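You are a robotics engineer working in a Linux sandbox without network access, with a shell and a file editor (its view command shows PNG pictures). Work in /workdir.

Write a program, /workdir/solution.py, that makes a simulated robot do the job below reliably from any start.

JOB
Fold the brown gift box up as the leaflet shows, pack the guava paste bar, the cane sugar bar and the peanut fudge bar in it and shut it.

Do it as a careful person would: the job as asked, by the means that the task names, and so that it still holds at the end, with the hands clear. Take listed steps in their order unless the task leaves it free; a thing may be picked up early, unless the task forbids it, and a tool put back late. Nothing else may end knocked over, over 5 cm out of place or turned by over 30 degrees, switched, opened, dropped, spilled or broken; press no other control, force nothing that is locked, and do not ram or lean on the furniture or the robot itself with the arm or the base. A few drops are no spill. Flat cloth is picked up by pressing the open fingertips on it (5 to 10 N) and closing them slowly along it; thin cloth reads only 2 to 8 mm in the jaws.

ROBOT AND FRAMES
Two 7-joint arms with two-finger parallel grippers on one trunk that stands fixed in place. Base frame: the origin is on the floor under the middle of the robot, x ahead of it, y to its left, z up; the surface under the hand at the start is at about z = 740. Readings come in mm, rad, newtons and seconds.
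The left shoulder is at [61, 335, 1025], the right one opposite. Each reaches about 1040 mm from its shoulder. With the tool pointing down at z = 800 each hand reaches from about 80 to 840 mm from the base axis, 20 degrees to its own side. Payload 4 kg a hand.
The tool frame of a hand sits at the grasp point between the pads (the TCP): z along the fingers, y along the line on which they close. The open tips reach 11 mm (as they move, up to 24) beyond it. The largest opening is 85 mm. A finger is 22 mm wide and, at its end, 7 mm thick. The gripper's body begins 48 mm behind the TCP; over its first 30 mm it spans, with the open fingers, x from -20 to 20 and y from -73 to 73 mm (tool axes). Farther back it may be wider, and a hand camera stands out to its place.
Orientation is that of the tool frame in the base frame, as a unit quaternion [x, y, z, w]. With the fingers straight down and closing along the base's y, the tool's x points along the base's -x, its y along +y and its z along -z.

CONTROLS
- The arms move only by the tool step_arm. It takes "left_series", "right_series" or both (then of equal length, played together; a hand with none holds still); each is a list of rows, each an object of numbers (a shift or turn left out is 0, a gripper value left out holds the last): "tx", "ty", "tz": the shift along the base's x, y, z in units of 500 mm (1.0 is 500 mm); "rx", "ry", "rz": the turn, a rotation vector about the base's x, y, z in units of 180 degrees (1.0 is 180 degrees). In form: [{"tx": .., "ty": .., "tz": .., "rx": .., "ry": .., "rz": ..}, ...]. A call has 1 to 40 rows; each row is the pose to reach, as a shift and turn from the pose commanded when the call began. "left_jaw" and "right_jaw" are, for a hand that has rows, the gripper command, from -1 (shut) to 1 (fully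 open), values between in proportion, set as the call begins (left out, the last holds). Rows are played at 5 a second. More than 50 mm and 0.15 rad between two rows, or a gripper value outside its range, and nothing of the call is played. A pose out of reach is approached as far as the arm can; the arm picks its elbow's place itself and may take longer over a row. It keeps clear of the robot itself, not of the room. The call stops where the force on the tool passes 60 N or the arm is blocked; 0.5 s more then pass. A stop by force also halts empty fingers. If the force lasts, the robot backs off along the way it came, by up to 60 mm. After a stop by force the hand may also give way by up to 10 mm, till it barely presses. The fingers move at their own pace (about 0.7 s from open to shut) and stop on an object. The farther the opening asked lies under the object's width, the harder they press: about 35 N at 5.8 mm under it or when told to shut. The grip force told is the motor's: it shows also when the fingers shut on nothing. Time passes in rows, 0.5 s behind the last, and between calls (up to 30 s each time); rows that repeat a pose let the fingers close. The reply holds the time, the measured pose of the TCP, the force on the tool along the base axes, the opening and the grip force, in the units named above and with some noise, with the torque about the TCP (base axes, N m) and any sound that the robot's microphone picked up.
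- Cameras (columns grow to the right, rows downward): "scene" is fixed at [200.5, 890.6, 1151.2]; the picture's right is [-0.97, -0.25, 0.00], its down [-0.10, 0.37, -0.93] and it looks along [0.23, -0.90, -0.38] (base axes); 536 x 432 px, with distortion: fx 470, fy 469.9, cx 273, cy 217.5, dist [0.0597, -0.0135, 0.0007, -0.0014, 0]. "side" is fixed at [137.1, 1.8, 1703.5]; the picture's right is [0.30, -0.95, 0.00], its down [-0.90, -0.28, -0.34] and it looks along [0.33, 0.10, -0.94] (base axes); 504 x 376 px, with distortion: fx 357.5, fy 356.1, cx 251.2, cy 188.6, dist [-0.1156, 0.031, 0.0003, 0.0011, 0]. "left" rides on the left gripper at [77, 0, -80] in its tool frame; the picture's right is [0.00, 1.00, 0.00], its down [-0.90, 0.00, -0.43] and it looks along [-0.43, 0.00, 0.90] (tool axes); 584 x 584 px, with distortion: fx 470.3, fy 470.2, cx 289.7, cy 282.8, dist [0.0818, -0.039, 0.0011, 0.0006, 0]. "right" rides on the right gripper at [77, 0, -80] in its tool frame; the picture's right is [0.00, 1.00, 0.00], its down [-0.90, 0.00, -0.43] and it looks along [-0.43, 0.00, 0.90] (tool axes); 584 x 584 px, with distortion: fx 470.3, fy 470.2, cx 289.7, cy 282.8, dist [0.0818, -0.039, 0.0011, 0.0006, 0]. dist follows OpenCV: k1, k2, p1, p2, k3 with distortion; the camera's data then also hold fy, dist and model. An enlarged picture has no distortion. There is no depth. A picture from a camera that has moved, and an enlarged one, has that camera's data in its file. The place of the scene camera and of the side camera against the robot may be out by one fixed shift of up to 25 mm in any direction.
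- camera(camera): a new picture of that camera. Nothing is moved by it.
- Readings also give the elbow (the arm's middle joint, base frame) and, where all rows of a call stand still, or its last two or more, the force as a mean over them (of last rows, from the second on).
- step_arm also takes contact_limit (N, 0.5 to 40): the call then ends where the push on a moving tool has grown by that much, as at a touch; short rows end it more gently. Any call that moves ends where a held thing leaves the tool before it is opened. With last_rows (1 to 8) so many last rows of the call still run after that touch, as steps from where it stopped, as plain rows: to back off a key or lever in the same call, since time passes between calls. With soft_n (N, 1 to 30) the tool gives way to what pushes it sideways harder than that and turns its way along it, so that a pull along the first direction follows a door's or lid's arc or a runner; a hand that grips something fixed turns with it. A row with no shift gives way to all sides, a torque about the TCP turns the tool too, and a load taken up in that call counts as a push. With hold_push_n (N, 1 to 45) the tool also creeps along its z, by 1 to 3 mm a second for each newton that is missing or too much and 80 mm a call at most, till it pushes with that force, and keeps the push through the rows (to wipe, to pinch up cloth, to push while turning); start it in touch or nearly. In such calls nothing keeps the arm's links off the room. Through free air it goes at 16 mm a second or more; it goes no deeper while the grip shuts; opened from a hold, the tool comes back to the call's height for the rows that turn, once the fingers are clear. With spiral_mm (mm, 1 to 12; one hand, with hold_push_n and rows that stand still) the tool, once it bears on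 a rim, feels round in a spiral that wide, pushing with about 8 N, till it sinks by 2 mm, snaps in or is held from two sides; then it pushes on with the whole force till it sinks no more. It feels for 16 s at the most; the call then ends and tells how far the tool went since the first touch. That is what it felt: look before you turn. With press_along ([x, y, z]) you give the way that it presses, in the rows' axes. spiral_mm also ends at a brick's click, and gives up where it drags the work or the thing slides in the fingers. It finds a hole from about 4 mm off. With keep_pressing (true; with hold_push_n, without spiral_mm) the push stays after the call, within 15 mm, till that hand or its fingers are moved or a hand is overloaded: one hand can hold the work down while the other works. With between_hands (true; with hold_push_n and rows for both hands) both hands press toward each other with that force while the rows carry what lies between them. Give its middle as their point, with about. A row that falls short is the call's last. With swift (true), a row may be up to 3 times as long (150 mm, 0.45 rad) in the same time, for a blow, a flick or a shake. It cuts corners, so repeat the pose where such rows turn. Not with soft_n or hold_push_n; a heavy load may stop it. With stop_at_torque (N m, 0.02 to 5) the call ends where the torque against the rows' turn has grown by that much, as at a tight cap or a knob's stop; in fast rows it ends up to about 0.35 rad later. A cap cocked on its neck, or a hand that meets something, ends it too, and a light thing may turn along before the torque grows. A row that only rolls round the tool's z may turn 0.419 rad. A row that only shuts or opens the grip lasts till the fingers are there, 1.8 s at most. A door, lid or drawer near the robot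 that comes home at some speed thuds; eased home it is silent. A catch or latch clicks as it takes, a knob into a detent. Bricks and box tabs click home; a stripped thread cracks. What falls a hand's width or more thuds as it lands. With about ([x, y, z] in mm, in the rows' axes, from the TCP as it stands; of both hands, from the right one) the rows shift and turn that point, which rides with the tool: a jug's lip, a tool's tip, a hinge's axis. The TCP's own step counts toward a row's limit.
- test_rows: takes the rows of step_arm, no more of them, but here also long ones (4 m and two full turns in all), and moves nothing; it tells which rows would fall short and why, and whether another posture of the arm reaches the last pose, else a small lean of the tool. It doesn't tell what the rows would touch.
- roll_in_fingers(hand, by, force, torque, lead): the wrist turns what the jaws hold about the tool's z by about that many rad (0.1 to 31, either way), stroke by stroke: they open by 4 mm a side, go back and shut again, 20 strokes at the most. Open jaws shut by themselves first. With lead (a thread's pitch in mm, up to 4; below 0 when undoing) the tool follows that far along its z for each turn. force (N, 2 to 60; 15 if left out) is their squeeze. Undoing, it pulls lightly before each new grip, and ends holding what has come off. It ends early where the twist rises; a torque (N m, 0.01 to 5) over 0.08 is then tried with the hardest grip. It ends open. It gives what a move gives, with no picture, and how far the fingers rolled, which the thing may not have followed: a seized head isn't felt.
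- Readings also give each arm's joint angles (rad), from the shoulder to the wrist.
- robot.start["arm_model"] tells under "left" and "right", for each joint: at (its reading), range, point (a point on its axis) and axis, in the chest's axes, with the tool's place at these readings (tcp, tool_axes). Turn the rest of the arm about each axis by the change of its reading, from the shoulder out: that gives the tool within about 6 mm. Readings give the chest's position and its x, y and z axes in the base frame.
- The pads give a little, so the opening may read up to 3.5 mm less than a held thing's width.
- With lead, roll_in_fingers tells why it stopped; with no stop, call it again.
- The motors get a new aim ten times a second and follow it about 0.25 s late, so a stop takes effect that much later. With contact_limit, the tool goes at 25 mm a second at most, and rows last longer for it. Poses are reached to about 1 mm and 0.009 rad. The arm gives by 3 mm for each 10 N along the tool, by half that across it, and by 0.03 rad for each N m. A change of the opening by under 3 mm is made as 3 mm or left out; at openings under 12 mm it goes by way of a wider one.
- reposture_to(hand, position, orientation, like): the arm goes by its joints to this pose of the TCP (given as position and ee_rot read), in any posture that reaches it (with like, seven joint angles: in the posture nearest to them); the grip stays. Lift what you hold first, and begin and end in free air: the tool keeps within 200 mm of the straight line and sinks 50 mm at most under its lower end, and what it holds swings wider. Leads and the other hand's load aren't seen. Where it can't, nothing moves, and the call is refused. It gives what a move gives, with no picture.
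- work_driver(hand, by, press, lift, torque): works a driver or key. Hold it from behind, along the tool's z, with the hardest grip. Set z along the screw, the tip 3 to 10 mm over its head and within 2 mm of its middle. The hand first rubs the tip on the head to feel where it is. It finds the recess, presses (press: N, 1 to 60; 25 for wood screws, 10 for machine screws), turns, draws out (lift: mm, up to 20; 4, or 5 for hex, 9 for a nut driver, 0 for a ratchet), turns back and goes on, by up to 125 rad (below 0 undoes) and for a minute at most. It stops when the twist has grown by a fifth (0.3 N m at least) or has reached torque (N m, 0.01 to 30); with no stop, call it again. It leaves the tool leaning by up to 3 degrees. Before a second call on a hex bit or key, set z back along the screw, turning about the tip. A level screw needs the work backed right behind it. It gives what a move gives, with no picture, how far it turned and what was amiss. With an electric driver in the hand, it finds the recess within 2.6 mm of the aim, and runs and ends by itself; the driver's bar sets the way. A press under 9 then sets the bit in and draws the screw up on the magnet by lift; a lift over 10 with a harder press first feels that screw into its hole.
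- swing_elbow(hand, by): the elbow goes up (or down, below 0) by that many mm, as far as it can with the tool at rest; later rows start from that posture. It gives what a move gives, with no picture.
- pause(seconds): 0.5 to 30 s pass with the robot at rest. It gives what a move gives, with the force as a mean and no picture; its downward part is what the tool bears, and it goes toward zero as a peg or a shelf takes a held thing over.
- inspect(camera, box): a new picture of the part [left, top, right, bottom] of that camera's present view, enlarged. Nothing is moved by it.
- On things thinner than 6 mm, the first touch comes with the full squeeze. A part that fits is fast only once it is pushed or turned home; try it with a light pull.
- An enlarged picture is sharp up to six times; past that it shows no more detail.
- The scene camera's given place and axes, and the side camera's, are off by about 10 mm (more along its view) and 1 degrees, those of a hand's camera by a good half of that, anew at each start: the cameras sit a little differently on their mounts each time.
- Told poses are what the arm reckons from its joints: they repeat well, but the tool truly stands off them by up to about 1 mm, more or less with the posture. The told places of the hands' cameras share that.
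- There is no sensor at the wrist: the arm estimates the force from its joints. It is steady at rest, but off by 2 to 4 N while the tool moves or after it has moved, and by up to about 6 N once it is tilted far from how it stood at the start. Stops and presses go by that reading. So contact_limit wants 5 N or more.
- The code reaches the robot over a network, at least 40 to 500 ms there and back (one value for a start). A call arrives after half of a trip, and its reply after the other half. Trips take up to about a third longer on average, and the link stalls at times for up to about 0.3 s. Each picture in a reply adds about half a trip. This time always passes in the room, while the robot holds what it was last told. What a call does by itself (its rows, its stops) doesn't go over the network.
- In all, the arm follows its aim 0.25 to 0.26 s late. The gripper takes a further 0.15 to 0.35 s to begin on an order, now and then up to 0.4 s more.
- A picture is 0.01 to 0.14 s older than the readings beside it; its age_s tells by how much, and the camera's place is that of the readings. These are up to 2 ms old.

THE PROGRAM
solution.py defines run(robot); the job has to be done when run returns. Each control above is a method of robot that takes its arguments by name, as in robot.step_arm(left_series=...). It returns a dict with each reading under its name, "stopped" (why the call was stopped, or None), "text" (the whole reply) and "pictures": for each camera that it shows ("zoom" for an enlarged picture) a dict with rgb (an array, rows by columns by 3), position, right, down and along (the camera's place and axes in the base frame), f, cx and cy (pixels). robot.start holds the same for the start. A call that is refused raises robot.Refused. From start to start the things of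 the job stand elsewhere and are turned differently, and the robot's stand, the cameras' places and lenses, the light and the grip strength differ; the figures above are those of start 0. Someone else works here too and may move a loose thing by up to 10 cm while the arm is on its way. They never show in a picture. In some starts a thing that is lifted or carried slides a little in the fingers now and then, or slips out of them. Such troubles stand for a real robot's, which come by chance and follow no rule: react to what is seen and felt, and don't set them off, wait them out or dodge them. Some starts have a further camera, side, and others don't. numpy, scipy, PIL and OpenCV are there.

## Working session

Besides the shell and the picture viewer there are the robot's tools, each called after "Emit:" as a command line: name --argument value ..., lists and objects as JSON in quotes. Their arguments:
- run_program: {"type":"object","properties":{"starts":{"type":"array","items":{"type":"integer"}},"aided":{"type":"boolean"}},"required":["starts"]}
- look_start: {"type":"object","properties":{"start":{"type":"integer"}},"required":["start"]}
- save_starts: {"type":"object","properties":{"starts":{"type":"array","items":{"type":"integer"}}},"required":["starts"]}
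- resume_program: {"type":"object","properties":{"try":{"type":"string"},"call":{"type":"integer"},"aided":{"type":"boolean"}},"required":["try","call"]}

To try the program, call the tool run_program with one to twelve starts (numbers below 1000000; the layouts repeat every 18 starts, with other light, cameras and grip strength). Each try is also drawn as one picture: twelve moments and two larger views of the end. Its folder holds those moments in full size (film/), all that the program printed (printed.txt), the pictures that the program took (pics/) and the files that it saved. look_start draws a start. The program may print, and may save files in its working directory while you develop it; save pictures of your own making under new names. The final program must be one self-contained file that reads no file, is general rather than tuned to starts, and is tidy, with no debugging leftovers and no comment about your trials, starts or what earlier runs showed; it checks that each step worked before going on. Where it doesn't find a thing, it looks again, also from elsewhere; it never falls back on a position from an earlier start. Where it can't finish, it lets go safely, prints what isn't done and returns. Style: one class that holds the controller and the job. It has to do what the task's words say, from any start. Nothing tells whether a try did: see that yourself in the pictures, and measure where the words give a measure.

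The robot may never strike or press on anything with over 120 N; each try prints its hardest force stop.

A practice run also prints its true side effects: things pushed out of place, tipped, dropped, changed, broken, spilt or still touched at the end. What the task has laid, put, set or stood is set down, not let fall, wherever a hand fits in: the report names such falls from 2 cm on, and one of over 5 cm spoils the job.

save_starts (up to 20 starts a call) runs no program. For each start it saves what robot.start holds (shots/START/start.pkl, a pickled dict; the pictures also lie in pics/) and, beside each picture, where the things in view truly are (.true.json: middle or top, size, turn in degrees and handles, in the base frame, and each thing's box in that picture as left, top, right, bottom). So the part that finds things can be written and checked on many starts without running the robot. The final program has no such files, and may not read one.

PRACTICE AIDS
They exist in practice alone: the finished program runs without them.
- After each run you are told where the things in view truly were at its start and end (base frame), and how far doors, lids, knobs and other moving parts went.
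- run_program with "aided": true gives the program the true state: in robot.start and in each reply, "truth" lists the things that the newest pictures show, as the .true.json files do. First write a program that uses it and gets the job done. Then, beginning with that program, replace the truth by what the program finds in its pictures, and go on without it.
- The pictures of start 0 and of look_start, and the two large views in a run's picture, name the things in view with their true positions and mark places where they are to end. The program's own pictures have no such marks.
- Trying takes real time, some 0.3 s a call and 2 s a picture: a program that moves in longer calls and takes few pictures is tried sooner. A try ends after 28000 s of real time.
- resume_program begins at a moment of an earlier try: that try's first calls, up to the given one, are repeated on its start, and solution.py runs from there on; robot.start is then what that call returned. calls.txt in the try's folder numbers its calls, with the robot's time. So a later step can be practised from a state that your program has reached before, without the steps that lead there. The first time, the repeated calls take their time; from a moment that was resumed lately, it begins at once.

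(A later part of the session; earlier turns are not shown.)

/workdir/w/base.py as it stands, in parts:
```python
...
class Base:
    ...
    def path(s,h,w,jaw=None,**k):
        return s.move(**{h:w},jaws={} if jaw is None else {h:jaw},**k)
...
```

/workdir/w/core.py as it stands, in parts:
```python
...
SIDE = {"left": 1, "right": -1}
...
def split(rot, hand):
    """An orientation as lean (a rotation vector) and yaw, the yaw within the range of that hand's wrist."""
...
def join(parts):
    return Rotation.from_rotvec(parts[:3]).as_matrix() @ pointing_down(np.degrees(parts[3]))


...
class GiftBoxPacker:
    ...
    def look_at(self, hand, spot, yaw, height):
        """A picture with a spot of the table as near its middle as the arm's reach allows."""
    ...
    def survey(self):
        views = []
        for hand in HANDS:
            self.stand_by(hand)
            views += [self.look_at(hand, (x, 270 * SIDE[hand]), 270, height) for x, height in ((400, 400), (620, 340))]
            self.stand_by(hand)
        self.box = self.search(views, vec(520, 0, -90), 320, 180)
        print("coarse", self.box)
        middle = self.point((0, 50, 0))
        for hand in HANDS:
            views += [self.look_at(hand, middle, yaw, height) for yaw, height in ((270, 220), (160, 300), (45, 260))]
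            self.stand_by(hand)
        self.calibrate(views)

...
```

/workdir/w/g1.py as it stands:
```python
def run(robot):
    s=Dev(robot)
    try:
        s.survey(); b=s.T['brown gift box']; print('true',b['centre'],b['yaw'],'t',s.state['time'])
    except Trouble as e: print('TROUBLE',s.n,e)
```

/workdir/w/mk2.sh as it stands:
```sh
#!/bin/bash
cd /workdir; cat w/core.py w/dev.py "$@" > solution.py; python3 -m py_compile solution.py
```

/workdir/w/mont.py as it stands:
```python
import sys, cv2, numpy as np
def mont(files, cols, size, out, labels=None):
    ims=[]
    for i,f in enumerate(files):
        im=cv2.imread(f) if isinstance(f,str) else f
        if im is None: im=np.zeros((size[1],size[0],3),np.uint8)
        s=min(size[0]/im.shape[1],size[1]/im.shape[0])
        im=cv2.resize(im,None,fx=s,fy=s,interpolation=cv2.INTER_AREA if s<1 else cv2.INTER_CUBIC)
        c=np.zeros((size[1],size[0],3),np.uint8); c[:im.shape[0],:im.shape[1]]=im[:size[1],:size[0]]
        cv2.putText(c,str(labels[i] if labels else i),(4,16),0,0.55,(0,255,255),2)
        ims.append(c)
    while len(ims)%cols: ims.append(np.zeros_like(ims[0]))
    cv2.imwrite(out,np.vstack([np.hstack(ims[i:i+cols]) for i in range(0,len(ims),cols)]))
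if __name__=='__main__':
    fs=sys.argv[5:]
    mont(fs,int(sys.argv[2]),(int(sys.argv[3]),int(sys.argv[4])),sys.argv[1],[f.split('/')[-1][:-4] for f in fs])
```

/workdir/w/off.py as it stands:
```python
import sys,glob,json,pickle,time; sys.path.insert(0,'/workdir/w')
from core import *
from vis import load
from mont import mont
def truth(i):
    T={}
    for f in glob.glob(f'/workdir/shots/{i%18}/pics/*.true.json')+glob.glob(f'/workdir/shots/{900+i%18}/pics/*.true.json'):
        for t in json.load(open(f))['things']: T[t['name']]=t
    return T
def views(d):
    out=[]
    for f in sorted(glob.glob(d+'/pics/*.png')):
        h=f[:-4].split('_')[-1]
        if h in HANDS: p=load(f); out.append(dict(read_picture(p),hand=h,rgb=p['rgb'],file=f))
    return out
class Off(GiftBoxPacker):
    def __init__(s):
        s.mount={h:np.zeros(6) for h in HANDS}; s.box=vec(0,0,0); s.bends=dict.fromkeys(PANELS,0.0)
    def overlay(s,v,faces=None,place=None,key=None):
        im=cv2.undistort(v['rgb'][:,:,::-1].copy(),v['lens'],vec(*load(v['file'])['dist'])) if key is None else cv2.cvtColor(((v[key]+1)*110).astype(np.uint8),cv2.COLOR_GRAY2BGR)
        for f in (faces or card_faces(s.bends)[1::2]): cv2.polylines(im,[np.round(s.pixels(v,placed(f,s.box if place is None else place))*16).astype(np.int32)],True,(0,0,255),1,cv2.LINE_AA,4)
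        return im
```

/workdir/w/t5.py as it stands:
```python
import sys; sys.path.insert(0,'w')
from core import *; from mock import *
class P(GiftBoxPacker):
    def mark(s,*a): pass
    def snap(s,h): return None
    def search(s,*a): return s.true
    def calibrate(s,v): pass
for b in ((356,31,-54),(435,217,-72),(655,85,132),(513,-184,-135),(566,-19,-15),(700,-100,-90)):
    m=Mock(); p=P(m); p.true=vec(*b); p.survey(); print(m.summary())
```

```bash
cd /workdir; ls shots/900/pics; python3 - <<'E'
import sys; sys.path.insert(0,'w')
from off import *
for i in range(18):
    T=truth(i)
    print(i,' '.join('%s(%.0f,%.0f,%.0f)'%(n.split()[0][:4],*T[n]['centre'][:2],T[n]['yaw']) for n in ('brown gift box','guava paste bar','cane sugar bar','peanut fudge bar') if n in T), [ (n,np.round(T[n].get('centre',T[n].get('top'))).tolist(),T[n].get('yaw')) for n in T if 'gift box' not in n and 'bar' not in n])
E
python3 w/mont.py /tmp/m.png 6 330 270 $(for i in $(seq 900 917); do ls shots/$i/pics/*scene.png; done)
```

```text
000_left.json
000_left.png
000_left.true.json
000_right.json
000_right.png
000_right.true.json
000_scene.json
000_scene.png
000_scene.true.json
000_side.json
000_side.png
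000_side.true.json
0 brow(356,31,-54) guav(346,398,-49) cane(454,420,59) pean(509,-203,141) []
1 brow(408,7,-119) guav(279,274,77) cane(508,294,-1) pean(556,-179,-168) []
2 brow(367,73,-81) guav(433,510,56) cane(513,307,104) pean(605,-214,-73) []
3 brow(433,9,-140) guav(383,243,-67) cane(535,375,8) pean(601,-332,-149) []
4 brow(469,84,-84) guav(533,437,-59) cane(674,326,-114) pean(521,-186,47) []
5 brow(488,0,-43) guav(419,267,111) cane(542,323,22) pean(517,-332,-168) []
6 brow(399,-31,-52) guav(387,266,117) cane(589,334,-52) pean(433,-323,74) []
7 brow(435,217,-72) guav(451,412,-165) cane(460,501,-3) pean(488,-188,1) []
8 brow(449,46,-91) guav(551,311,-66) cane(671,189,176) pean(488,-398,123) []
9 brow(655,85,132) guav(484,351,-111) cane(710,324,170) pean(628,-315,-2) []
10 brow(503,64,-152) guav(584,288,-55) cane(431,429,-72) pean(449,-418,145) []
11 brow(566,-19,-15) guav(465,335,-4) cane(705,322,160) pean(466,-195,-29) []
12 brow(348,34,-86) guav(617,421,15) cane(454,324,163) pean(565,-151,93) []
13 brow(445,6,-111) guav(436,288,158) cane(540,221,-97) pean(543,-322,-89) []
14 brow(444,67,-75) guav(660,213,120) cane(354,247,78) pean(545,-278,76) []
15 brow(447,-100,-122) guav(426,282,-124) cane(639,243,-117) pean(582,-289,75) []
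16 brow(513,-184,-135) guav(436,161,102) cane(546,237,-86) pean(340,-437,-78) []
17 brow(440,17,-51) guav(401,344,-30) cane(512,245,-22) pean(387,-296,152) []
```

View /tmp/m.png

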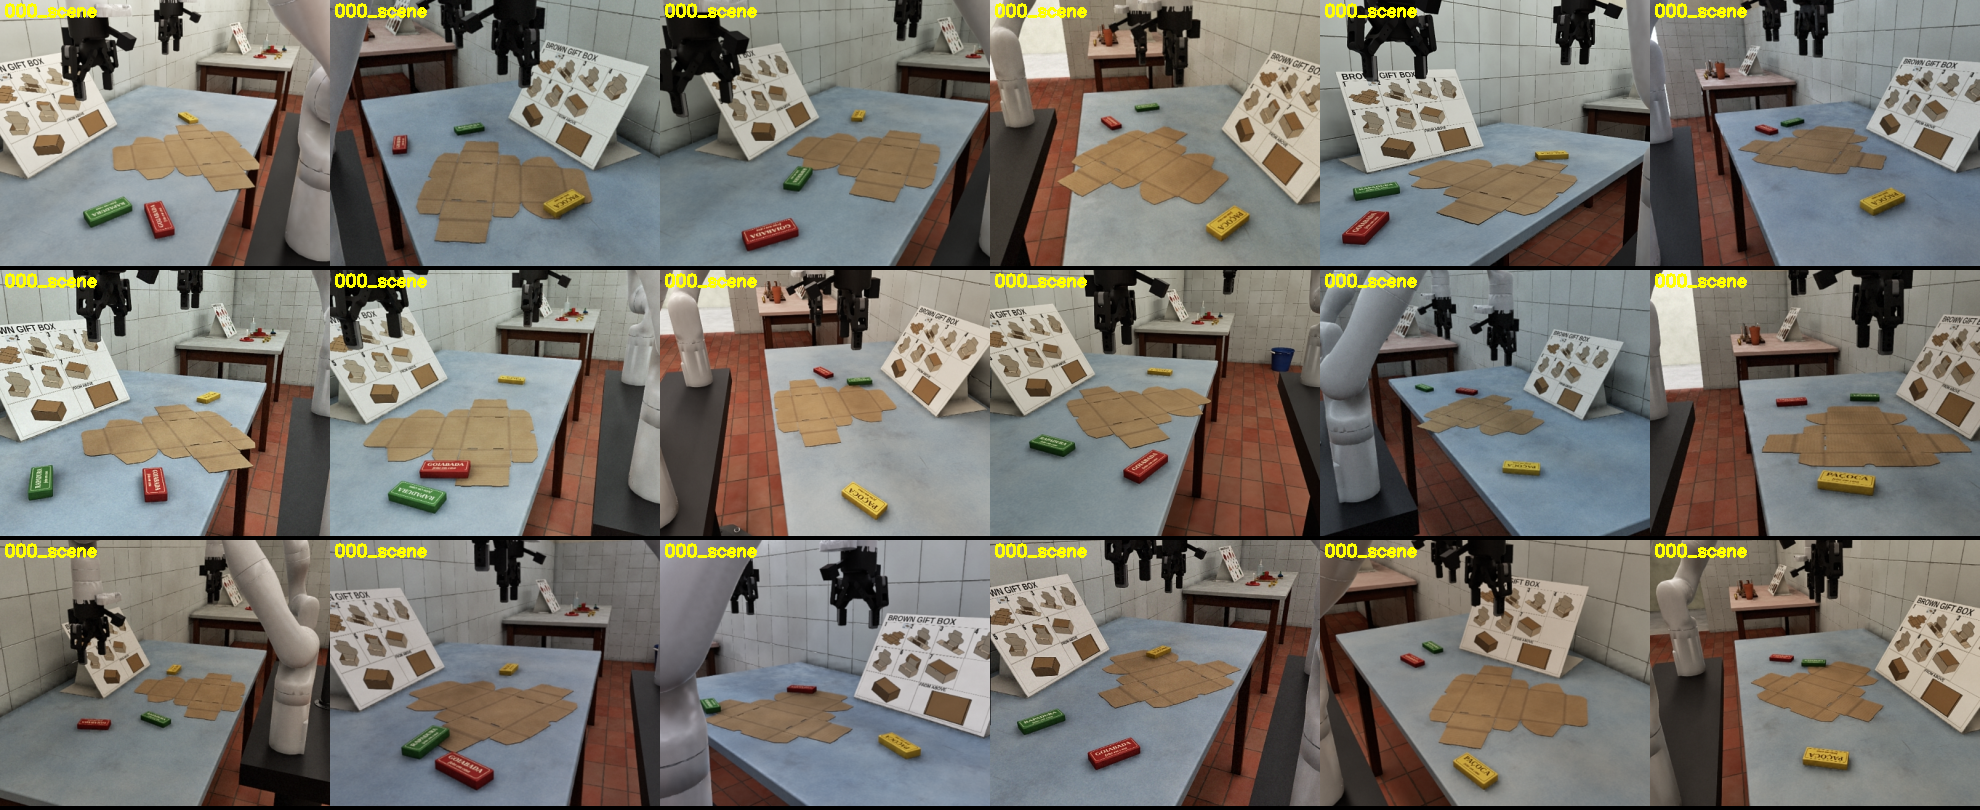

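```bash
cd /workdir; python3 - <<'E'
s=open('w/core.py').read()
s=s.replace("""            views += [self.look_at(hand, (x, 270 * SIDE[hand]), 270, height) for x, height in ((400, 400), (620, 340))]
""","""            views += [self.look_at(hand, (x, y * SIDE[hand]), yaw, height)
                      for x, y, yaw, height in ((400, 270, 270, 400), (620, 270, 270, 340), (700, 400, 0, 340), (430, 540, 90, 400))]
""")
open('w/core.py','w').write(s)
E
python3 w/t5.py; w/mk2.sh w/g1.py
```

```text
coarse [356.  31. -54.]
 margin 0.15(l7) elbow 1320 clear (238, 'grip', 'cam') arms 293 wristX 350..620
coarse [435. 217. -72.]
 margin 0.15(l7) elbow 1276 clear (168, 'grip', 'cam') arms 213 wristX 386..620
coarse [655.  85. 132.]
 margin 0.15(l7) elbow 1281 clear (295, 'grip', 'cam') arms 368 wristX 511..620
coarse [ 513. -184. -135.]
 margin 0.15(l7) elbow 1278 clear (190, 'cam', 'grip') arms 249 wristX 430..626
coarse [566. -19. -15.]
 margin 0.15(l7) elbow 1279 clear (289, 'grip', 'cam') arms 360 wristX 505..620
coarse [ 700. -100.  -90.]
 margin 0.15(l7) elbow 1282 clear (329, 'cam', 'grip') arms 403 wristX 516..679
```

```bash
cd /workdir; sed -i 's/(700, 400, 0, 340), (430, 540, 90, 400))\]/(430, 540, 90, 400), (720, 420, 35, 340))]/' w/core.py; python3 w/t5.py | grep margin; w/mk2.sh w/g1.py
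```

```text
 margin 0.28(r6) elbow 1320 clear (238, 'grip', 'cam') arms 293 wristX 350..639
 margin 0.26(r6) elbow 1276 clear (168, 'grip', 'cam') arms 213 wristX 386..639
 margin 0.27(r6) elbow 1281 clear (295, 'grip', 'cam') arms 368 wristX 511..639
 margin 0.27(l6) elbow 1278 clear (190, 'cam', 'grip') arms 249 wristX 430..639
 margin 0.27(r6) elbow 1279 clear (289, 'grip', 'cam') arms 360 wristX 505..639
 margin 0.27(l6) elbow 1282 clear (329, 'cam', 'grip') arms 403 wristX 516..679
```

Emit:
run_program --starts '[909,910,911,912,913,914,915,916,917,907,902]' --aided true

```text
start 909: the program ran to its end; ended at 119 s after 37 calls; force stops 0; side effects: none; picture: runs/045_start909/film.png
truly, at the start (base frame, mm): brown gift box middle [655.0, 85.0, 741.0], turned 132.0 degrees; guava paste bar middle [484.0, 351.0, 748.0], turned -111.0 degrees; brown gift box inside top [652.0, 82.0, 742.0], turned 132.0 degrees; cane sugar bar middle [710.0, 324.0, 748.0], turned 170.0 degrees; peanut fudge bar middle [628.0, -315.0, 748.0], turned -2.0 degrees; brown gift box right inner wall middle [526.0, 226.0, 741.0], turned to 0.0 degrees (shut 90.0, open 0.0); brown gift box right wall top middle [549.0, 201.0, 741.0], turned to 0.0 degrees (shut 90.0, open 0.0); brown gift box right front ear middle [643.0, 227.0, 741.0], turned to -0.0 degrees (shut 90.0, open 0.0); brown gift box right outer wall middle [572.0, 176.0, 741.0], turned to -0.0 degrees (shut 90.0, open 0.0); brown gift box right back ear middle [515.0, 110.0, 741.0], turned to 0.0 degrees (shut 90.0, open 0.0); brown gift box front wall middle [720.0, 144.0, 741.0], turned to 0.0 degrees (shut 90.0, open 0.0); brown gift box tuck flap middle [464.0, -89.0, 741.0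], turned to -0.0 degrees (shut 90.0, open 0.0); brown gift box right lid wing middle [453.0, 45.0, 741.0], turned to 0.0 degrees (shut 90.0, open 0.0); brown gift box lid middle [526.0, -33.0, 741.0], turned to -0.0 degrees (shut 90.0, open 0.0); brown gift box back wall middle [590.0, 25.0, 741.0], turned to -0.0 degrees (shut 90.0, open 0.0); brown gift box left lid wing middle [597.0, -112.0, 741.0], turned to 0.0 degrees (shut 90.0, open 0.0)
truly, at the end (base frame, mm): brown gift box middle [655.0, 85.0, 741.0], turned 132.0 degrees; guava paste bar middle [484.0, 351.0, 748.0], turned -111.0 degrees; brown gift box inside top [652.0, 82.0, 742.0], turned 132.0 degrees; cane sugar bar middle [710.0, 324.0, 748.0], turned 170.0 degrees; peanut fudge bar middle [628.0, -315.0, 748.0], turned -2.0 degrees; brown gift box right inner wall middle [526.0, 226.0, 741.0], turned to 0.0 degrees (shut 90.0, open 0.0); brown gift box right wall top middle [549.0, 201.0, 741.0], turned to 0.0 degrees (shut 90.0, open 0.0); brown gift box right outer wall middle [572.0, 176.0, 741.0], turned to -0.0 degrees (shut 90.0, open 0.0); brown gift box right front ear middle [643.0, 227.0, 741.0], turned to -0.0 degrees (shut 90.0, open 0.0)
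truly, parts that move: brown gift box right inner wall turns from 90 (shut) to 0 (open) degrees: 0 at the start, 0 to 0 on the way, 0 at the end; brown gift box right wall top turns from 90 (shut) to 0 (open) degrees: 0 at the start, 0 to 0 on the way, 0 at the end; brown gift box right front ear turns from 90 (shut) to 0 (open) degrees: -0 at the start, -0 to -0 on the way, -0 at the end; brown gift box right outer wall turns from 90 (shut) to 0 (open) degrees: -0 at the start, -0 to -0 on the way, -0 at the end; brown gift box right back ear turns from 90 (shut) to 0 (open) degrees: 0 at the start, 0 to 0 on the way, 0 at the end; brown gift box front wall turns from 90 (shut) to 0 (open) degrees: 0 at the start, 0 to 0 on the way, 0 at the end; brown gift box tuck flap turns from 90 (shut) to 0 (open) degrees: -0 at the start, -0 to -0 on the way, -0 at the end; brown gift box right lid wing turns from 90 (shut) to 0 (open) degrees: 0 at the start, 0 to 0 on the way, 0 at the end
coarse [ 655.   90. -227.]
calib [654.41, 85.61, -227.67, -5.4, 0.18, 0.03, -0.57, -0.15, -0.66, 3.07, -5.48, 2.05, -0.26, -0.27, 0.04] [0.05, 0.06, 0.02, 0.34, 0.25, 0.15, 0.03, 0.04, 0.03, 0.33, 0.29, 0.18, 0.04, 0.04, 0.03] 0.9419496166484118
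true [655.0, 85.0, 741.0] 132.0 t 119.0

start 910: the program ran to its end; ended at 121 s after 38 calls; force stops 0; side effects: none; picture: runs/045_start910/film.png
truly, at the start (base frame, mm): brown gift box middle [503.0, 64.0, 741.0], turned -152.0 degrees; guava paste bar middle [584.0, 288.0, 748.0], turned -55.0 degrees; brown gift box inside top [505.0, 61.0, 742.0], turned -152.0 degrees; cane sugar bar middle [431.0, 429.0, 748.0], turned -72.0 degrees; peanut fudge bar middle [449.0, -418.0, 748.0], turned 145.0 degrees; brown gift box right lid wing middle [492.0, -141.0, 741.0], turned to 0.0 degrees (shut 90.0, open 0.0); brown gift box lid middle [585.0, -90.0, 741.0], turned to -0.0 degrees (shut 90.0, open 0.0); brown gift box tuck flap middle [624.0, -164.0, 741.0], turned to -0.0 degrees (shut 90.0, open 0.0); brown gift box right back ear middle [444.0, -65.0, 741.0], turned to 0.0 degrees (shut 90.0, open 0.0); brown gift box left front ear middle [563.0, 194.0, 741.0], turned to -0.0 degrees (shut 90.0, open 0.0); brown gift box front wall middle [462.0, 142.0, 741.0], turned to 0.0 degrees (shut 90.0, open 0.0); brown gift box back wall middle [545.0, -13.0, 741.0], turned to -0.0 degrees (shut 90.0, open 0.0); brown gift box left lid wing middle [680.0, -41.0, 741.0], turned to 0.0 degrees (shut 90.0, open 0.0); brown gift box right outer wall middle [395.0, 7.0, 741.0], turned to -0.0 degrees (shut 90.0, open 0.0); brown gift box left outer wall middle [612.0, 122.0, 741.0], turned to -0.0 degrees (shut 90.0, open 0.0); brown gift box right wall top middle [364.0, -9.0, 741.0], turned to -0.0 degrees (shut 90.0, open 0.0)
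truly, at the end (base frame, mm): brown gift box middle [503.0, 64.0, 741.0], turned -152.0 degrees; guava paste bar middle [584.0, 288.0, 748.0], turned -55.0 degrees; brown gift box inside top [505.0, 61.0, 742.0], turned -152.0 degrees; cane sugar bar middle [431.0, 429.0, 748.0], turned -72.0 degrees; peanut fudge bar middle [449.0, -418.0, 748.0], turned 145.0 degrees; brown gift box left front ear middle [563.0, 194.0, 741.0], turned to -0.0 degrees (shut 90.0, open 0.0); brown gift box front wall middle [462.0, 142.0, 741.0], turned to 0.0 degrees (shut 90.0, open 0.0); brown gift box right lid wing middle [492.0, -141.0, 741.0], turned to 0.0 degrees (shut 90.0, open 0.0)
truly, parts that move: brown gift box right lid wing turns from 90 (shut) to 0 (open) degrees: 0 at the start, 0 to 0 on the way, 0 at the end; brown gift box lid turns from 90 (shut) to 0 (open) degrees: -0 at the start, -0 to -0 on the way, -0 at the end; brown gift box tuck flap turns from 90 (shut) to 0 (open) degrees: -0 at the start, -0 to -0 on the way, -0 at the end; brown gift box right back ear turns from 90 (shut) to 0 (open) degrees: 0 at the start, 0 to 0 on the way, 0 at the end; brown gift box left front ear turns from 90 (shut) to 0 (open) degrees: -0 at the start, -0 to -0 on the way, -0 at the end; brown gift box front wall turns from 90 (shut) to 0 (open) degrees: 0 at the start, 0 to 0 on the way, 0 at the end; brown gift box back wall turns from 90 (shut) to 0 (open) degrees: -0 at the start, -0 to -0 on the way, -0 at the end; brown gift box left lid wing turns from 90 (shut) to 0 (open) degrees: 0 at the start, 0 to 0 on the way, 0 at the end
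coarse [ 510.   55. -153.]
calib [503.19, 64.51, -152.19, -3.12, 1.24, -1.91, 0.19, -0.31, -0.15, -3.8, 5.63, -5.44, -0.37, 0.26, 0.09] [0.06, 0.04, 0.02, 0.32, 0.23, 0.13, 0.03, 0.04, 0.03, 0.38, 0.21, 0.13, 0.03, 0.05, 0.03] 0.9626320064987814
true [503.0, 64.0, 741.0] -152.0 t 120.9

start 911: the program ran to its end; ended at 122 s after 37 calls; force stops 0; side effects: none; picture: runs/045_start911/film.png
truly, at the start (base frame, mm): brown gift box middle [566.0, -19.0, 741.0], turned -15.0 degrees; guava paste bar middle [465.0, 335.0, 748.0], turned -4.0 degrees; brown gift box inside top [567.0, -15.0, 742.0], turned -15.0 degrees; cane sugar bar middle [705.0, 322.0, 748.0], turned 160.0 degrees; peanut fudge bar middle [466.0, -195.0, 748.0], turned -29.0 degrees; brown gift box front wall middle [543.0, -103.0, 741.0], turned to 0.0 degrees (shut 90.0, open 0.0); brown gift box left front ear middle [434.0, -73.0, 741.0], turned to -0.0 degrees (shut 90.0, open 0.0); brown gift box right front ear middle [652.0, -132.0, 741.0], turned to -0.0 degrees (shut 90.0, open 0.0); brown gift box left outer wall middle [447.0, 13.0, 741.0], turned to -0.0 degrees (shut 90.0, open 0.0); brown gift box right outer wall middle [684.0, -51.0, 741.0], turned to -0.0 degrees (shut 90.0, open 0.0); brown gift box left wall top middle [414.0, 22.0, 741.0], turned to 0.0 degrees (shut 90.0, open 0.0); brown gift box right wall top middle [718.0, -60.0, 741.0], turned to 0.0 degrees (shut 90.0, open 0.0); brown gift box left lid wing middle [509.0, 179.0, 741.0], turned to 0.0 degrees (shut 90.0, open 0.0); brown gift box left inner wall middle [381.0, 31.0, 741.0], turned to 0.0 degrees (shut 90.0, open 0.0); brown gift box back wall middle [589.0, 66.0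, 741.0], turned to -0.0 degrees (shut 90.0, open 0.0); brown gift box right inner wall middle [750.0, -69.0, 741.0], turned to 0.0 degrees (shut 90.0, open 0.0)
truly, at the end (base frame, mm): brown gift box middle [566.0, -19.0, 741.0], turned -15.0 degrees; guava paste bar middle [465.0, 335.0, 748.0], turned -4.0 degrees; brown gift box inside top [567.0, -15.0, 742.0], turned -15.0 degrees; cane sugar bar middle [705.0, 322.0, 748.0], turned 160.0 degrees; peanut fudge bar middle [466.0, -195.0, 748.0], turned -29.0 degrees; brown gift box left lid wing middle [509.0, 179.0, 741.0], turned to 0.0 degrees (shut 90.0, open 0.0); brown gift box tuck flap middle [633.0, 231.0, 741.0], turned to -0.0 degrees (shut 90.0, open 0.0)
truly, parts that move: brown gift box front wall turns from 90 (shut) to 0 (open) degrees: 0 at the start, 0 to 0 on the way, 0 at the end; brown gift box left front ear turns from 90 (shut) to 0 (open) degrees: -0 at the start, -0 to -0 on the way, -0 at the end; brown gift box right front ear turns from 90 (shut) to 0 (open) degrees: -0 at the start, -0 to -0 on the way, -0 at the end; brown gift box left outer wall turns from 90 (shut) to 0 (open) degrees: -0 at the start, -0 to -0 on the way, -0 at the end; brown gift box right outer wall turns from 90 (shut) to 0 (open) degrees: -0 at the start, -0 to -0 on the way, -0 at the end; brown gift box left wall top turns from 90 (shut) to 0 (open) degrees: 0 at the start, 0 to 0 on the way, 0 at the end; brown gift box right wall top turns from 90 (shut) to 0 (open) degrees: 0 at the start, 0 to 0 on the way, 0 at the end; brown gift box left lid wing turns from 90 (shut) to 0 (open) degrees: 0 at the start, 0 to 0 on the way, 0 at the end
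coarse [565. -15. -17.]
calib [565.87, -18.82, -14.97, 3.56, 5.05, 4.5, 0.28, -0.14, -0.38, 11.76, 0.38, 17.9, -0.1, -0.69, -0.04] [0.07, 0.05, 0.03, 0.35, 0.22, 0.12, 0.03, 0.04, 0.03, 0.36, 0.27, 0.18, 0.04, 0.05, 0.03] 0.9483689781810326
true [566.0, -19.0, 741.0] -15.0 t 122.0

start 912: the program ran to its end; ended at 118 s after 37 calls; force stops 0; side effects: none; picture: runs/045_start912/film.png
truly, at the start (base frame, mm): brown gift box middle [348.0, 34.0, 741.0], turned -86.0 degrees; guava paste bar middle [617.0, 421.0, 748.0], turned 15.0 degrees; brown gift box inside top [352.0, 35.0, 742.0], turned -86.0 degrees; cane sugar bar middle [454.0, 324.0, 748.0], turned 163.0 degrees; peanut fudge bar middle [565.0, -151.0, 748.0], turned 93.0 degrees; brown gift box right outer wall middle [358.0, -88.0, 741.0], turned to -0.0 degrees (shut 90.0, open 0.0); brown gift box right back ear middle [443.0, -72.0, 741.0], turned to 0.0 degrees (shut 90.0, open 0.0); brown gift box right wall top middle [360.0, -122.0, 741.0], turned to 0.0 degrees (shut 90.0, open 0.0); brown gift box right inner wall middle [363.0, -156.0, 741.0], turned to 0.0 degrees (shut 90.0, open 0.0); brown gift box right front ear middle [271.0, -85.0, 741.0], turned to -0.0 degrees (shut 90.0, open 0.0); brown gift box back wall middle [436.0, 41.0, 741.0], turned to -0.0 degrees (shut 90.0, open 0.0); brown gift box front wall middle [261.0, 28.0, 741.0], turned to 0.0 degrees (shut 90.0, open 0.0); brown gift box right lid wing middle [532.0, -58.0, 741.0], turned to 0.0 degrees (shut 90.0, open 0.0); brown gift box lid middle [523.0, 48.0, 741.0], turned to -0.0 degrees (shut 90.0, open 0.0); brown gift box left outer wall middle [339.0, 157.0, 741.0], turned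 to -0.0 degrees (shut 90.0, open 0.0); brown gift box left back ear middle [425.0, 154.0, 741.0], turned to 0.0 degrees (shut 90.0, open 0.0)
truly, at the end (base frame, mm): brown gift box middle [348.0, 34.0, 741.0], turned -86.0 degrees; guava paste bar middle [617.0, 421.0, 748.0], turned 15.0 degrees; brown gift box inside top [352.0, 35.0, 742.0], turned -86.0 degrees; cane sugar bar middle [454.0, 324.0, 748.0], turned 163.0 degrees; peanut fudge bar middle [565.0, -151.0, 748.0], turned 93.0 degrees; brown gift box left inner wall middle [333.0, 225.0, 741.0], turned to 0.0 degrees (shut 90.0, open 0.0); brown gift box left wall top middle [336.0, 191.0, 741.0], turned to 0.0 degrees (shut 90.0, open 0.0); brown gift box left back ear middle [425.0, 154.0, 741.0], turned to 0.0 degrees (shut 90.0, open 0.0); brown gift box right inner wall middle [363.0, -156.0, 741.0], turned to 0.0 degrees (shut 90.0, open 0.0); brown gift box left outer wall middle [339.0, 157.0, 741.0], turned to -0.0 degrees (shut 90.0, open 0.0); brown gift box left lid wing middle [515.0, 154.0, 741.0], turned to 0.0 degrees (shut 90.0, open 0.0); brown gift box right wall top middle [360.0, -122.0, 741.0], turned to 0.0 degrees (shut 90.0, open 0.0)
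truly, parts that move: brown gift box right outer wall turns from 90 (shut) to 0 (open) degrees: -0 at the start, -0 to -0 on the way, -0 at the end; brown gift box right back ear turns from 90 (shut) to 0 (open) degrees: 0 at the start, 0 to 0 on the way, 0 at the end; brown gift box right wall top turns from 90 (shut) to 0 (open) degrees: 0 at the start, 0 to 0 on the way, 0 at the end; brown gift box right inner wall turns from 90 (shut) to 0 (open) degrees: 0 at the start, 0 to 0 on the way, 0 at the end; brown gift box right front ear turns from 90 (shut) to 0 (open) degrees: -0 at the start, -0 to -0 on the way, -0 at the end; brown gift box back wall turns from 90 (shut) to 0 (open) degrees: -0 at the start, -0 to -0 on the way, -0 at the end; brown gift box front wall turns from 90 (shut) to 0 (open) degrees: 0 at the start, 0 to 0 on the way, 0 at the end; brown gift box right lid wing turns from 90 (shut) to 0 (open) degrees: 0 at the start, 0 to 0 on the way, 0 at the end
coarse [350.  35. -87.]
calib [348.42, 34.95, -85.36, -1.23, 1.9, -3.07, 0.33, -0.13, -1.01, -2.05, 5.09, -8.73, -0.39, -0.13, -0.24] [0.06, 0.07, 0.03, 0.3, 0.27, 0.14, 0.03, 0.04, 0.04, 0.4, 0.26, 0.16, 0.03, 0.05, 0.04] 0.9157614265218282
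true [348.0, 34.0, 741.0] -86.0 t 118.0

start 913: the program ran to its end; ended at 114 s after 37 calls; force stops 0; side effects: none; picture: runs/045_start913/film.png
truly, at the start (base frame, mm): brown gift box middle [445.0, 6.0, 741.0], turned -111.0 degrees; guava paste bar middle [436.0, 288.0, 748.0], turned 158.0 degrees; brown gift box inside top [449.0, 4.0, 742.0], turned -111.0 degrees; cane sugar bar middle [540.0, 221.0, 750.0], turned -97.0 degrees; peanut fudge bar middle [543.0, -322.0, 748.0], turned -89.0 degrees; brown gift box right back ear middle [485.0, -131.0, 741.0], turned to 0.0 degrees (shut 90.0, open 0.0); brown gift box right lid wing middle [571.0, -157.0, 741.0], turned to 0.0 degrees (shut 90.0, open 0.0); brown gift box right wall top middle [388.0, -141.0, 741.0], turned to 0.0 degrees (shut 90.0, open 0.0); brown gift box right inner wall middle [376.0, -172.0, 741.0], turned to 0.0 degrees (shut 90.0, open 0.0); brown gift box right outer wall middle [401.0, -109.0, 741.0], turned to -0.0 degrees (shut 90.0, open 0.0); brown gift box back wall middle [527.0, -26.0, 741.0], turned to 0.0 degrees (shut 90.0, open 0.0); brown gift box lid middle [608.0, -57.0, 741.0], turned to -0.0 degrees (shut 90.0, open 0.0); brown gift box left front ear middle [405.0, 143.0, 741.0], turned to -0.0 degrees (shut 90.0, open 0.0); brown gift box tuck flap middle [686.0, -87.0, 741.0], turned to -0.0 degrees (shut 90.0, open 0.0); brown gift box left wall top middle [502.0, 153.0, 741.0], turned to -0.0 degrees (shut 90.0, open 0.0); brown gift box right front ear middle [324.0, -69.0, 741.0], turned to -0.0 degrees (shut 90.0, open 0.0)
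truly, at the end (base frame, mm): brown gift box middle [445.0, 6.0, 741.0], turned -111.0 degrees; guava paste bar middle [436.0, 288.0, 748.0], turned 158.0 degrees; brown gift box inside top [449.0, 4.0, 742.0], turned -111.0 degrees; cane sugar bar middle [540.0, 221.0, 750.0], turned -97.0 degrees; peanut fudge bar middle [543.0, -322.0, 748.0], turned -89.0 degrees; brown gift box left inner wall middle [514.0, 184.0, 741.0], turned to -0.0 degrees (shut 90.0, open 0.0); brown gift box right inner wall middle [376.0, -172.0, 741.0], turned to 0.0 degrees (shut 90.0, open 0.0); brown gift box left wall top middle [502.0, 153.0, 741.0], turned to -0.0 degrees (shut 90.0, open 0.0); brown gift box left front ear middle [405.0, 143.0, 741.0], turned to -0.0 degrees (shut 90.0, open 0.0); brown gift box right wall top middle [388.0, -141.0, 741.0], turned to 0.0 degrees (shut 90.0, open 0.0); brown gift box right back ear middle [485.0, -131.0, 741.0], turned to 0.0 degrees (shut 90.0, open 0.0); brown gift box right lid wing middle [571.0, -157.0, 741.0], turned to 0.0 degrees (shut 90.0, open 0.0); brown gift box left outer wall middle [490.0, 121.0, 741.0], turned to 0.0 degrees (shut 90.0, open 0.0); brown gift box right outer wall middle [401.0, -109.0, 741.0], turned to -0.0 degrees (shut 90.0, open 0.0)
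truly, parts that move: brown gift box right back ear turns from 90 (shut) to 0 (open) degrees: 0 at the start, 0 to 0 on the way, 0 at the end; brown gift box right lid wing turns from 90 (shut) to 0 (open) degrees: 0 at the start, 0 to 0 on the way, 0 at the end; brown gift box right wall top turns from 90 (shut) to 0 (open) degrees: 0 at the start, 0 to 0 on the way, 0 at the end; brown gift box right inner wall turns from 90 (shut) to 0 (open) degrees: 0 at the start, 0 to 0 on the way, 0 at the end; brown gift box right outer wall turns from 90 (shut) to 0 (open) degrees: -0 at the start, -0 to -0 on the way, -0 at the end; brown gift box back wall turns from 90 (shut) to 0 (open) degrees: 0 at the start, 0 to 0 on the way, 0 at the end; brown gift box lid turns from 90 (shut) to 0 (open) degrees: -0 at the start, -0 to -0 on the way, -0 at the end; brown gift box left front ear turns from 90 (shut) to 0 (open) degrees: -0 at the start, -0 to -0 on the way, -0 at the end
coarse [ 450.   10. -110.]
calib [444.72, 5.83, -111.29, 3.18, -4.7, -7.3, 0.1, 0.17, 0.17, -0.09, -7.18, 6.48, -0.34, 0.49, 0.16] [0.05, 0.07, 0.03, 0.36, 0.25, 0.13, 0.03, 0.05, 0.03, 0.27, 0.27, 0.16, 0.03, 0.03, 0.03] 0.9138264910921766
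true [445.0, 6.0, 741.0] -111.0 t 114.0

start 914: the program ran to its end; ended at 125 s after 38 calls; force stops 0; side effects: none; picture: runs/045_start914/film.png
truly, at the start (base frame, mm): brown gift box middle [444.0, 67.0, 741.0], turned -75.0 degrees; guava paste bar middle [660.0, 213.0, 750.0], turned 120.0 degrees; brown gift box inside top [448.0, 68.0, 742.0], turned -75.0 degrees; cane sugar bar middle [354.0, 247.0, 750.0], turned 78.0 degrees; peanut fudge bar middle [545.0, -278.0, 748.0], turned 76.0 degrees; brown gift box right inner wall middle [492.0, -118.0, 741.0], turned to -0.0 degrees (shut 90.0, open 0.0); brown gift box right wall top middle [484.0, -85.0, 741.0], turned to -0.0 degrees (shut 90.0, open 0.0); brown gift box left back ear middle [499.0, 198.0, 741.0], turned to 0.0 degrees (shut 90.0, open 0.0); brown gift box left inner wall middle [396.0, 252.0, 741.0], turned to 0.0 degrees (shut 90.0, open 0.0); brown gift box left wall top middle [405.0, 219.0, 741.0], turned to 0.0 degrees (shut 90.0, open 0.0); brown gift box left outer wall middle [413.0, 186.0, 741.0], turned to -0.0 degrees (shut 90.0, open 0.0); brown gift box right outer wall middle [475.0, -52.0, 741.0], turned to -0.0 degrees (shut 90.0, open 0.0); brown gift box left lid wing middle [588.0, 214.0, 741.0], turned to 0.0 degrees (shut 90.0, open 0.0); brown gift box right back ear middle [556.0, -21.0, 741.0], turned to -0.0 degrees (shut 90.0, open 0.0); brown gift box right front ear middle [389.0, -64.0, 741.0], turned to -0.0 degrees (shut 90.0, open 0.0); brown gift box back wall middle [529.0, 89.0, 741.0], turned to -0.0 degrees (shut 90.0, open 0.0)
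truly, at the end (base frame, mm): brown gift box middle [444.0, 67.0, 741.0], turned -75.0 degrees; guava paste bar middle [660.0, 213.0, 750.0], turned 120.0 degrees; brown gift box inside top [448.0, 68.0, 742.0], turned -75.0 degrees; cane sugar bar middle [354.0, 247.0, 750.0], turned 78.0 degrees; peanut fudge bar middle [545.0, -278.0, 748.0], turned 76.0 degrees; brown gift box left inner wall middle [396.0, 252.0, 741.0], turned to 0.0 degrees (shut 90.0, open 0.0); brown gift box left wall top middle [405.0, 219.0, 741.0], turned to 0.0 degrees (shut 90.0, open 0.0); brown gift box left back ear middle [499.0, 198.0, 741.0], turned to 0.0 degrees (shut 90.0, open 0.0); brown gift box left outer wall middle [413.0, 186.0, 741.0], turned to -0.0 degrees (shut 90.0, open 0.0); brown gift box left lid wing middle [588.0, 214.0, 741.0], turned to 0.0 degrees (shut 90.0, open 0.0); brown gift box left front ear middle [332.0, 155.0, 741.0], turned to 0.0 degrees (shut 90.0, open 0.0); brown gift box right inner wall middle [492.0, -118.0, 741.0], turned to -0.0 degrees (shut 90.0, open 0.0)
truly, parts that move: brown gift box right inner wall turns from 90 (shut) to 0 (open) degrees: -0 at the start, -0 to -0 on the way, -0 at the end; brown gift box right wall top turns from 90 (shut) to 0 (open) degrees: -0 at the start, -0 to -0 on the way, -0 at the end; brown gift box left back ear turns from 90 (shut) to 0 (open) degrees: 0 at the start, 0 to 0 on the way, 0 at the end; brown gift box left inner wall turns from 90 (shut) to 0 (open) degrees: 0 at the start, 0 to 0 on the way, 0 at the end; brown gift box left wall top turns from 90 (shut) to 0 (open) degrees: 0 at the start, 0 to 0 on the way, 0 at the end; brown gift box left outer wall turns from 90 (shut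) to 0 (open) degrees: -0 at the start, -0 to -0 on the way, -0 at the end; brown gift box right outer wall turns from 90 (shut) to 0 (open) degrees: -0 at the start, -0 to -0 on the way, -0 at the end; brown gift box left lid wing turns from 90 (shut) to 0 (open) degrees: 0 at the start, 0 to 0 on the way, 0 at the end
coarse [450.  65. -73.]
calib [443.43, 65.39, -75.49, -6.9, 1.61, -4.87, -0.4, 0.34, 0.33, 7.97, 1.27, 5.74, -0.53, 0.24, 0.46] [0.04, 0.06, 0.03, 0.27, 0.28, 0.12, 0.04, 0.03, 0.03, 0.37, 0.29, 0.14, 0.04, 0.05, 0.03] 0.9504623513870541
true [444.0, 67.0, 741.0] -75.0 t 124.9

start 915: the program ran to its end; ended at 118 s after 37 calls; force stops 0; side effects: none; picture: runs/045_start915/film.png
truly, at the start (base frame, mm): brown gift box middle [447.0, -100.0, 741.0], turned -122.0 degrees; guava paste bar middle [426.0, 282.0, 748.0], turned -124.0 degrees; brown gift box inside top [451.0, -102.0, 742.0], turned -122.0 degrees; cane sugar bar middle [639.0, 243.0, 748.0], turned -117.0 degrees; peanut fudge bar middle [582.0, -289.0, 750.0], turned 75.0 degrees; brown gift box right lid wing middle [539.0, -284.0, 741.0], turned to 0.0 degrees (shut 90.0, open 0.0); brown gift box right back ear middle [460.0, -242.0, 741.0], turned to 0.0 degrees (shut 90.0, open 0.0); brown gift box lid middle [595.0, -194.0, 741.0], turned to -0.0 degrees (shut 90.0, open 0.0); brown gift box back wall middle [522.0, -147.0, 741.0], turned to -0.0 degrees (shut 90.0, open 0.0); brown gift box right outer wall middle [382.0, -204.0, 741.0], turned to 0.0 degrees (shut 90.0, open 0.0); brown gift box tuck flap middle [666.0, -238.0, 741.0], turned to 0.0 degrees (shut 90.0, open 0.0); brown gift box right wall top middle [363.0, -233.0, 741.0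], turned to -0.0 degrees (shut 90.0, open 0.0); brown gift box right inner wall middle [345.0, -261.0, 741.0], turned to -0.0 degrees (shut 90.0, open 0.0); brown gift box left lid wing middle [653.0, -104.0, 741.0], turned to 0.0 degrees (shut 90.0, open 0.0); brown gift box left back ear middle [581.0, -51.0, 741.0], turned to -0.0 degrees (shut 90.0, open 0.0); brown gift box right front ear middle [314.0, -149.0, 741.0], turned to 0.0 degrees (shut 90.0, open 0.0)
truly, at the end (base frame, mm): brown gift box middle [447.0, -100.0, 741.0], turned -122.0 degrees; guava paste bar middle [426.0, 282.0, 748.0], turned -124.0 degrees; brown gift box inside top [451.0, -102.0, 742.0], turned -122.0 degrees; cane sugar bar middle [639.0, 243.0, 748.0], turned -117.0 degrees; peanut fudge bar middle [582.0, -289.0, 750.0], turned 75.0 degrees; brown gift box right lid wing middle [539.0, -284.0, 741.0], turned to 0.0 degrees (shut 90.0, open 0.0); brown gift box right inner wall middle [345.0, -261.0, 741.0], turned to -0.0 degrees (shut 90.0, open 0.0); brown gift box right back ear middle [460.0, -242.0, 741.0], turned to 0.0 degrees (shut 90.0, open 0.0); brown gift box right wall top middle [363.0, -233.0, 741.0], turned to -0.0 degrees (shut 90.0, open 0.0); brown gift box right outer wall middle [382.0, -204.0, 741.0], turned to 0.0 degrees (shut 90.0, open 0.0); brown gift box lid middle [595.0, -194.0, 741.0], turned to -0.0 degrees (shut 90.0, open 0.0); brown gift box back wall middle [522.0, -147.0, 741.0], turned to -0.0 degrees (shut 90.0, open 0.0); brown gift box right front ear middle [314.0, -149.0, 741.0], turned to 0.0 degrees (shut 90.0, open 0.0); brown gift box tuck flap middle [666.0, -238.0, 741.0], turned to 0.0 degrees (shut 90.0, open 0.0)
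truly, parts that move: brown gift box right lid wing turns from 90 (shut) to 0 (open) degrees: 0 at the start, 0 to 0 on the way, 0 at the end; brown gift box right back ear turns from 90 (shut) to 0 (open) degrees: 0 at the start, 0 to 0 on the way, 0 at the end; brown gift box lid turns from 90 (shut) to 0 (open) degrees: -0 at the start, -0 to -0 on the way, -0 at the end; brown gift box back wall turns from 90 (shut) to 0 (open) degrees: -0 at the start, -0 to -0 on the way, -0 at the end; brown gift box right outer wall turns from 90 (shut) to 0 (open) degrees: 0 at the start, 0 to 0 on the way, 0 at the end; brown gift box tuck flap turns from 90 (shut) to 0 (open) degrees: 0 at the start, 0 to 0 on the way, 0 at the end; brown gift box right wall top turns from 90 (shut) to 0 (open) degrees: -0 at the start, -0 to -0 on the way, -0 at the end; brown gift box right inner wall turns from 90 (shut) to 0 (open) degrees: -0 at the start, -0 to -0 on the way, -0 at the end
coarse [ 450. -110. -123.]
calib [447.83, -99.46, -122.32, -6.39, -2.48, 8.9, 0.08, -0.48, 0.45, -0.24, 2.86, 2.22, -0.36, -0.22, -0.5] [0.05, 0.06, 0.02, 0.41, 0.32, 0.16, 0.04, 0.05, 0.03, 0.27, 0.26, 0.12, 0.03, 0.03, 0.03] 0.9197021533507748
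true [447.0, -100.0, 741.0] -122.0 t 117.7

start 916: the program ran to its end; ended at 118 s after 36 calls; force stops 0; side effects: none; picture: runs/045_start916/film.png
truly, at the start (base frame, mm): brown gift box middle [513.0, -184.0, 741.0], turned -135.0 degrees; guava paste bar middle [436.0, 161.0, 748.0], turned 102.0 degrees; brown gift box inside top [516.0, -187.0, 742.0], turned -135.0 degrees; cane sugar bar middle [546.0, 237.0, 748.0], turned -86.0 degrees; peanut fudge bar middle [340.0, -437.0, 748.0], turned -78.0 degrees; brown gift box right outer wall middle [425.0, -271.0, 741.0], turned to -0.0 degrees (shut 90.0, open 0.0); brown gift box right back ear middle [493.0, -325.0, 741.0], turned to 0.0 degrees (shut 90.0, open 0.0); brown gift box right wall top middle [401.0, -295.0, 741.0], turned to 0.0 degrees (shut 90.0, open 0.0); brown gift box right inner wall middle [377.0, -318.0, 741.0], turned to 0.0 degrees (shut 90.0, open 0.0); brown gift box left front ear middle [533.0, -43.0, 741.0], turned to -0.0 degrees (shut 90.0, open 0.0); brown gift box right front ear middle [372.0, -202.0, 741.0], turned to -0.0 degrees (shut 90.0, open 0.0); brown gift box right lid wing middle [561.0, -384.0, 741.0], turned to 0.0 degrees (shut 90.0, open 0.0); brown gift box back wall middle [575.0, -247.0, 741.0], turned to -0.0 degrees (shut 90.0, open 0.0); gift box leaflet middle [798.0, 24.0, 873.0], turned -69.0 degrees; brown gift box left inner wall middle [649.0, -50.0, 741.0], turned to 0.0 degrees (shut 90.0, open 0.0); brown gift box left wall top middle [625.0, -74.0, 741.0], turned to 0.0 degrees (shut 90.0, open 0.0)
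truly, at the end (base frame, mm): brown gift box middle [513.0, -184.0, 741.0], turned -135.0 degrees; guava paste bar middle [436.0, 161.0, 748.0], turned 102.0 degrees; brown gift box inside top [516.0, -187.0, 742.0], turned -135.0 degrees; cane sugar bar middle [546.0, 237.0, 748.0], turned -86.0 degrees; peanut fudge bar middle [340.0, -437.0, 748.0], turned -78.0 degrees; brown gift box right back ear middle [493.0, -325.0, 741.0], turned to 0.0 degrees (shut 90.0, open 0.0); brown gift box right inner wall middle [377.0, -318.0, 741.0], turned to 0.0 degrees (shut 90.0, open 0.0); brown gift box right wall top middle [401.0, -295.0, 741.0], turned to 0.0 degrees (shut 90.0, open 0.0); brown gift box right lid wing middle [561.0, -384.0, 741.0], turned to 0.0 degrees (shut 90.0, open 0.0); brown gift box right outer wall middle [425.0, -271.0, 741.0], turned to -0.0 degrees (shut 90.0, open 0.0); brown gift box back wall middle [575.0, -247.0, 741.0], turned to -0.0 degrees (shut 90.0, open 0.0); brown gift box right front ear middle [372.0, -202.0, 741.0], turned to -0.0 degrees (shut 90.0, open 0.0); brown gift box lid middle [636.0, -309.0, 741.0], turned to -0.0 degrees (shut 90.0, open 0.0); brown gift box tuck flap middle [694.0, -368.0, 741.0], turned to -0.0 degrees (shut 90.0, open 0.0); brown gift box front wall middle [451.0, -122.0, 741.0], turned to 0.0 degrees (shut 90.0, open 0.0)
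truly, parts that move: brown gift box right outer wall turns from 90 (shut) to 0 (open) degrees: -0 at the start, -0 to -0 on the way, -0 at the end; brown gift box right back ear turns from 90 (shut) to 0 (open) degrees: 0 at the start, 0 to 0 on the way, 0 at the end; brown gift box right wall top turns from 90 (shut) to 0 (open) degrees: 0 at the start, 0 to 0 on the way, 0 at the end; brown gift box right inner wall turns from 90 (shut) to 0 (open) degrees: 0 at the start, 0 to 0 on the way, 0 at the end; brown gift box left front ear turns from 90 (shut) to 0 (open) degrees: -0 at the start, -0 to -0 on the way, -0 at the end; brown gift box right front ear turns from 90 (shut) to 0 (open) degrees: -0 at the start, -0 to -0 on the way, -0 at the end; brown gift box right lid wing turns from 90 (shut) to 0 (open) degrees: 0 at the start, 0 to 0 on the way, 0 at the end; brown gift box back wall turns from 90 (shut) to 0 (open) degrees: -0 at the start, -0 to -0 on the way, -0 at the end
coarse [ 510. -180. -137.]
calib [511.99, -185.0, -135.54, 0.79, 3.35, -2.63, 0.13, 0.57, 0.26, -3.68, 0.39, -2.35, 0.42, 0.05, -0.27] [0.05, 0.05, 0.02, 0.49, 0.36, 0.25, 0.04, 0.07, 0.04, 0.31, 0.27, 0.11, 0.03, 0.04, 0.02] 0.9145441122185308
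true [513.0, -184.0, 741.0] -135.0 t 117.9

start 917: the program ran to its end; ended at 120 s after 37 calls; force stops 0; side effects: none; picture: runs/045_start917/film.png
truly, at the start (base frame, mm): brown gift box middle [440.0, 17.0, 741.0], turned -51.0 degrees; guava paste bar middle [401.0, 344.0, 748.0], turned -30.0 degrees; brown gift box inside top [443.0, 20.0, 742.0], turned -51.0 degrees; cane sugar bar middle [512.0, 245.0, 750.0], turned -22.0 degrees; peanut fudge bar middle [387.0, -296.0, 748.0], turned 152.0 degrees; brown gift box left lid wing middle [510.0, 211.0, 741.0], turned to -0.0 degrees (shut 90.0, open 0.0); brown gift box tuck flap middle [641.0, 180.0, 741.0], turned to 0.0 degrees (shut 90.0, open 0.0); brown gift box right front ear middle [444.0, -125.0, 741.0], turned to -0.0 degrees (shut 90.0, open 0.0); brown gift box left back ear middle [436.0, 160.0, 741.0], turned to 0.0 degrees (shut 90.0, open 0.0); brown gift box lid middle [576.0, 128.0, 741.0], turned to -0.0 degrees (shut 90.0, open 0.0); brown gift box right outer wall middle [517.0, -78.0, 741.0], turned to -0.0 degrees (shut 90.0, open 0.0); brown gift box right wall top middle [539.0, -105.0, 741.0], turned to -0.0 degrees (shut 90.0, open 0.0); brown gift box right inner wall middle [560.0, -131.0, 741.0], turned to -0.0 degrees (shut 90.0, open 0.0); brown gift box front wall middle [372.0, -38.0, 741.0], turned to 0.0 degrees (shut 90.0, open 0.0); brown gift box right back ear middle [578.0, -16.0, 741.0], turned to 0.0 degrees (shut 90.0, open 0.0); brown gift box back wall middle [508.0, 73.0, 741.0], turned to -0.0 degrees (shut 90.0, open 0.0)
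truly, at the end (base frame, mm): brown gift box middle [440.0, 17.0, 741.0], turned -51.0 degrees; guava paste bar middle [401.0, 344.0, 748.0], turned -30.0 degrees; brown gift box inside top [443.0, 20.0, 742.0], turned -51.0 degrees; cane sugar bar middle [512.0, 245.0, 750.0], turned -22.0 degrees; peanut fudge bar middle [387.0, -296.0, 748.0], turned 152.0 degrees; brown gift box left lid wing middle [510.0, 211.0, 741.0], turned to -0.0 degrees (shut 90.0, open 0.0); brown gift box left back ear middle [436.0, 160.0, 741.0], turned to 0.0 degrees (shut 90.0, open 0.0); brown gift box left inner wall middle [320.0, 166.0, 741.0], turned to -0.0 degrees (shut 90.0, open 0.0); brown gift box left wall top middle [341.0, 140.0, 741.0], turned to -0.0 degrees (shut 90.0, open 0.0); brown gift box right front ear middle [444.0, -125.0, 741.0], turned to -0.0 degrees (shut 90.0, open 0.0); brown gift box left outer wall middle [362.0, 113.0, 741.0], turned to 0.0 degrees (shut 90.0, open 0.0); brown gift box right inner wall middle [560.0, -131.0, 741.0], turned to -0.0 degrees (shut 90.0, open 0.0)
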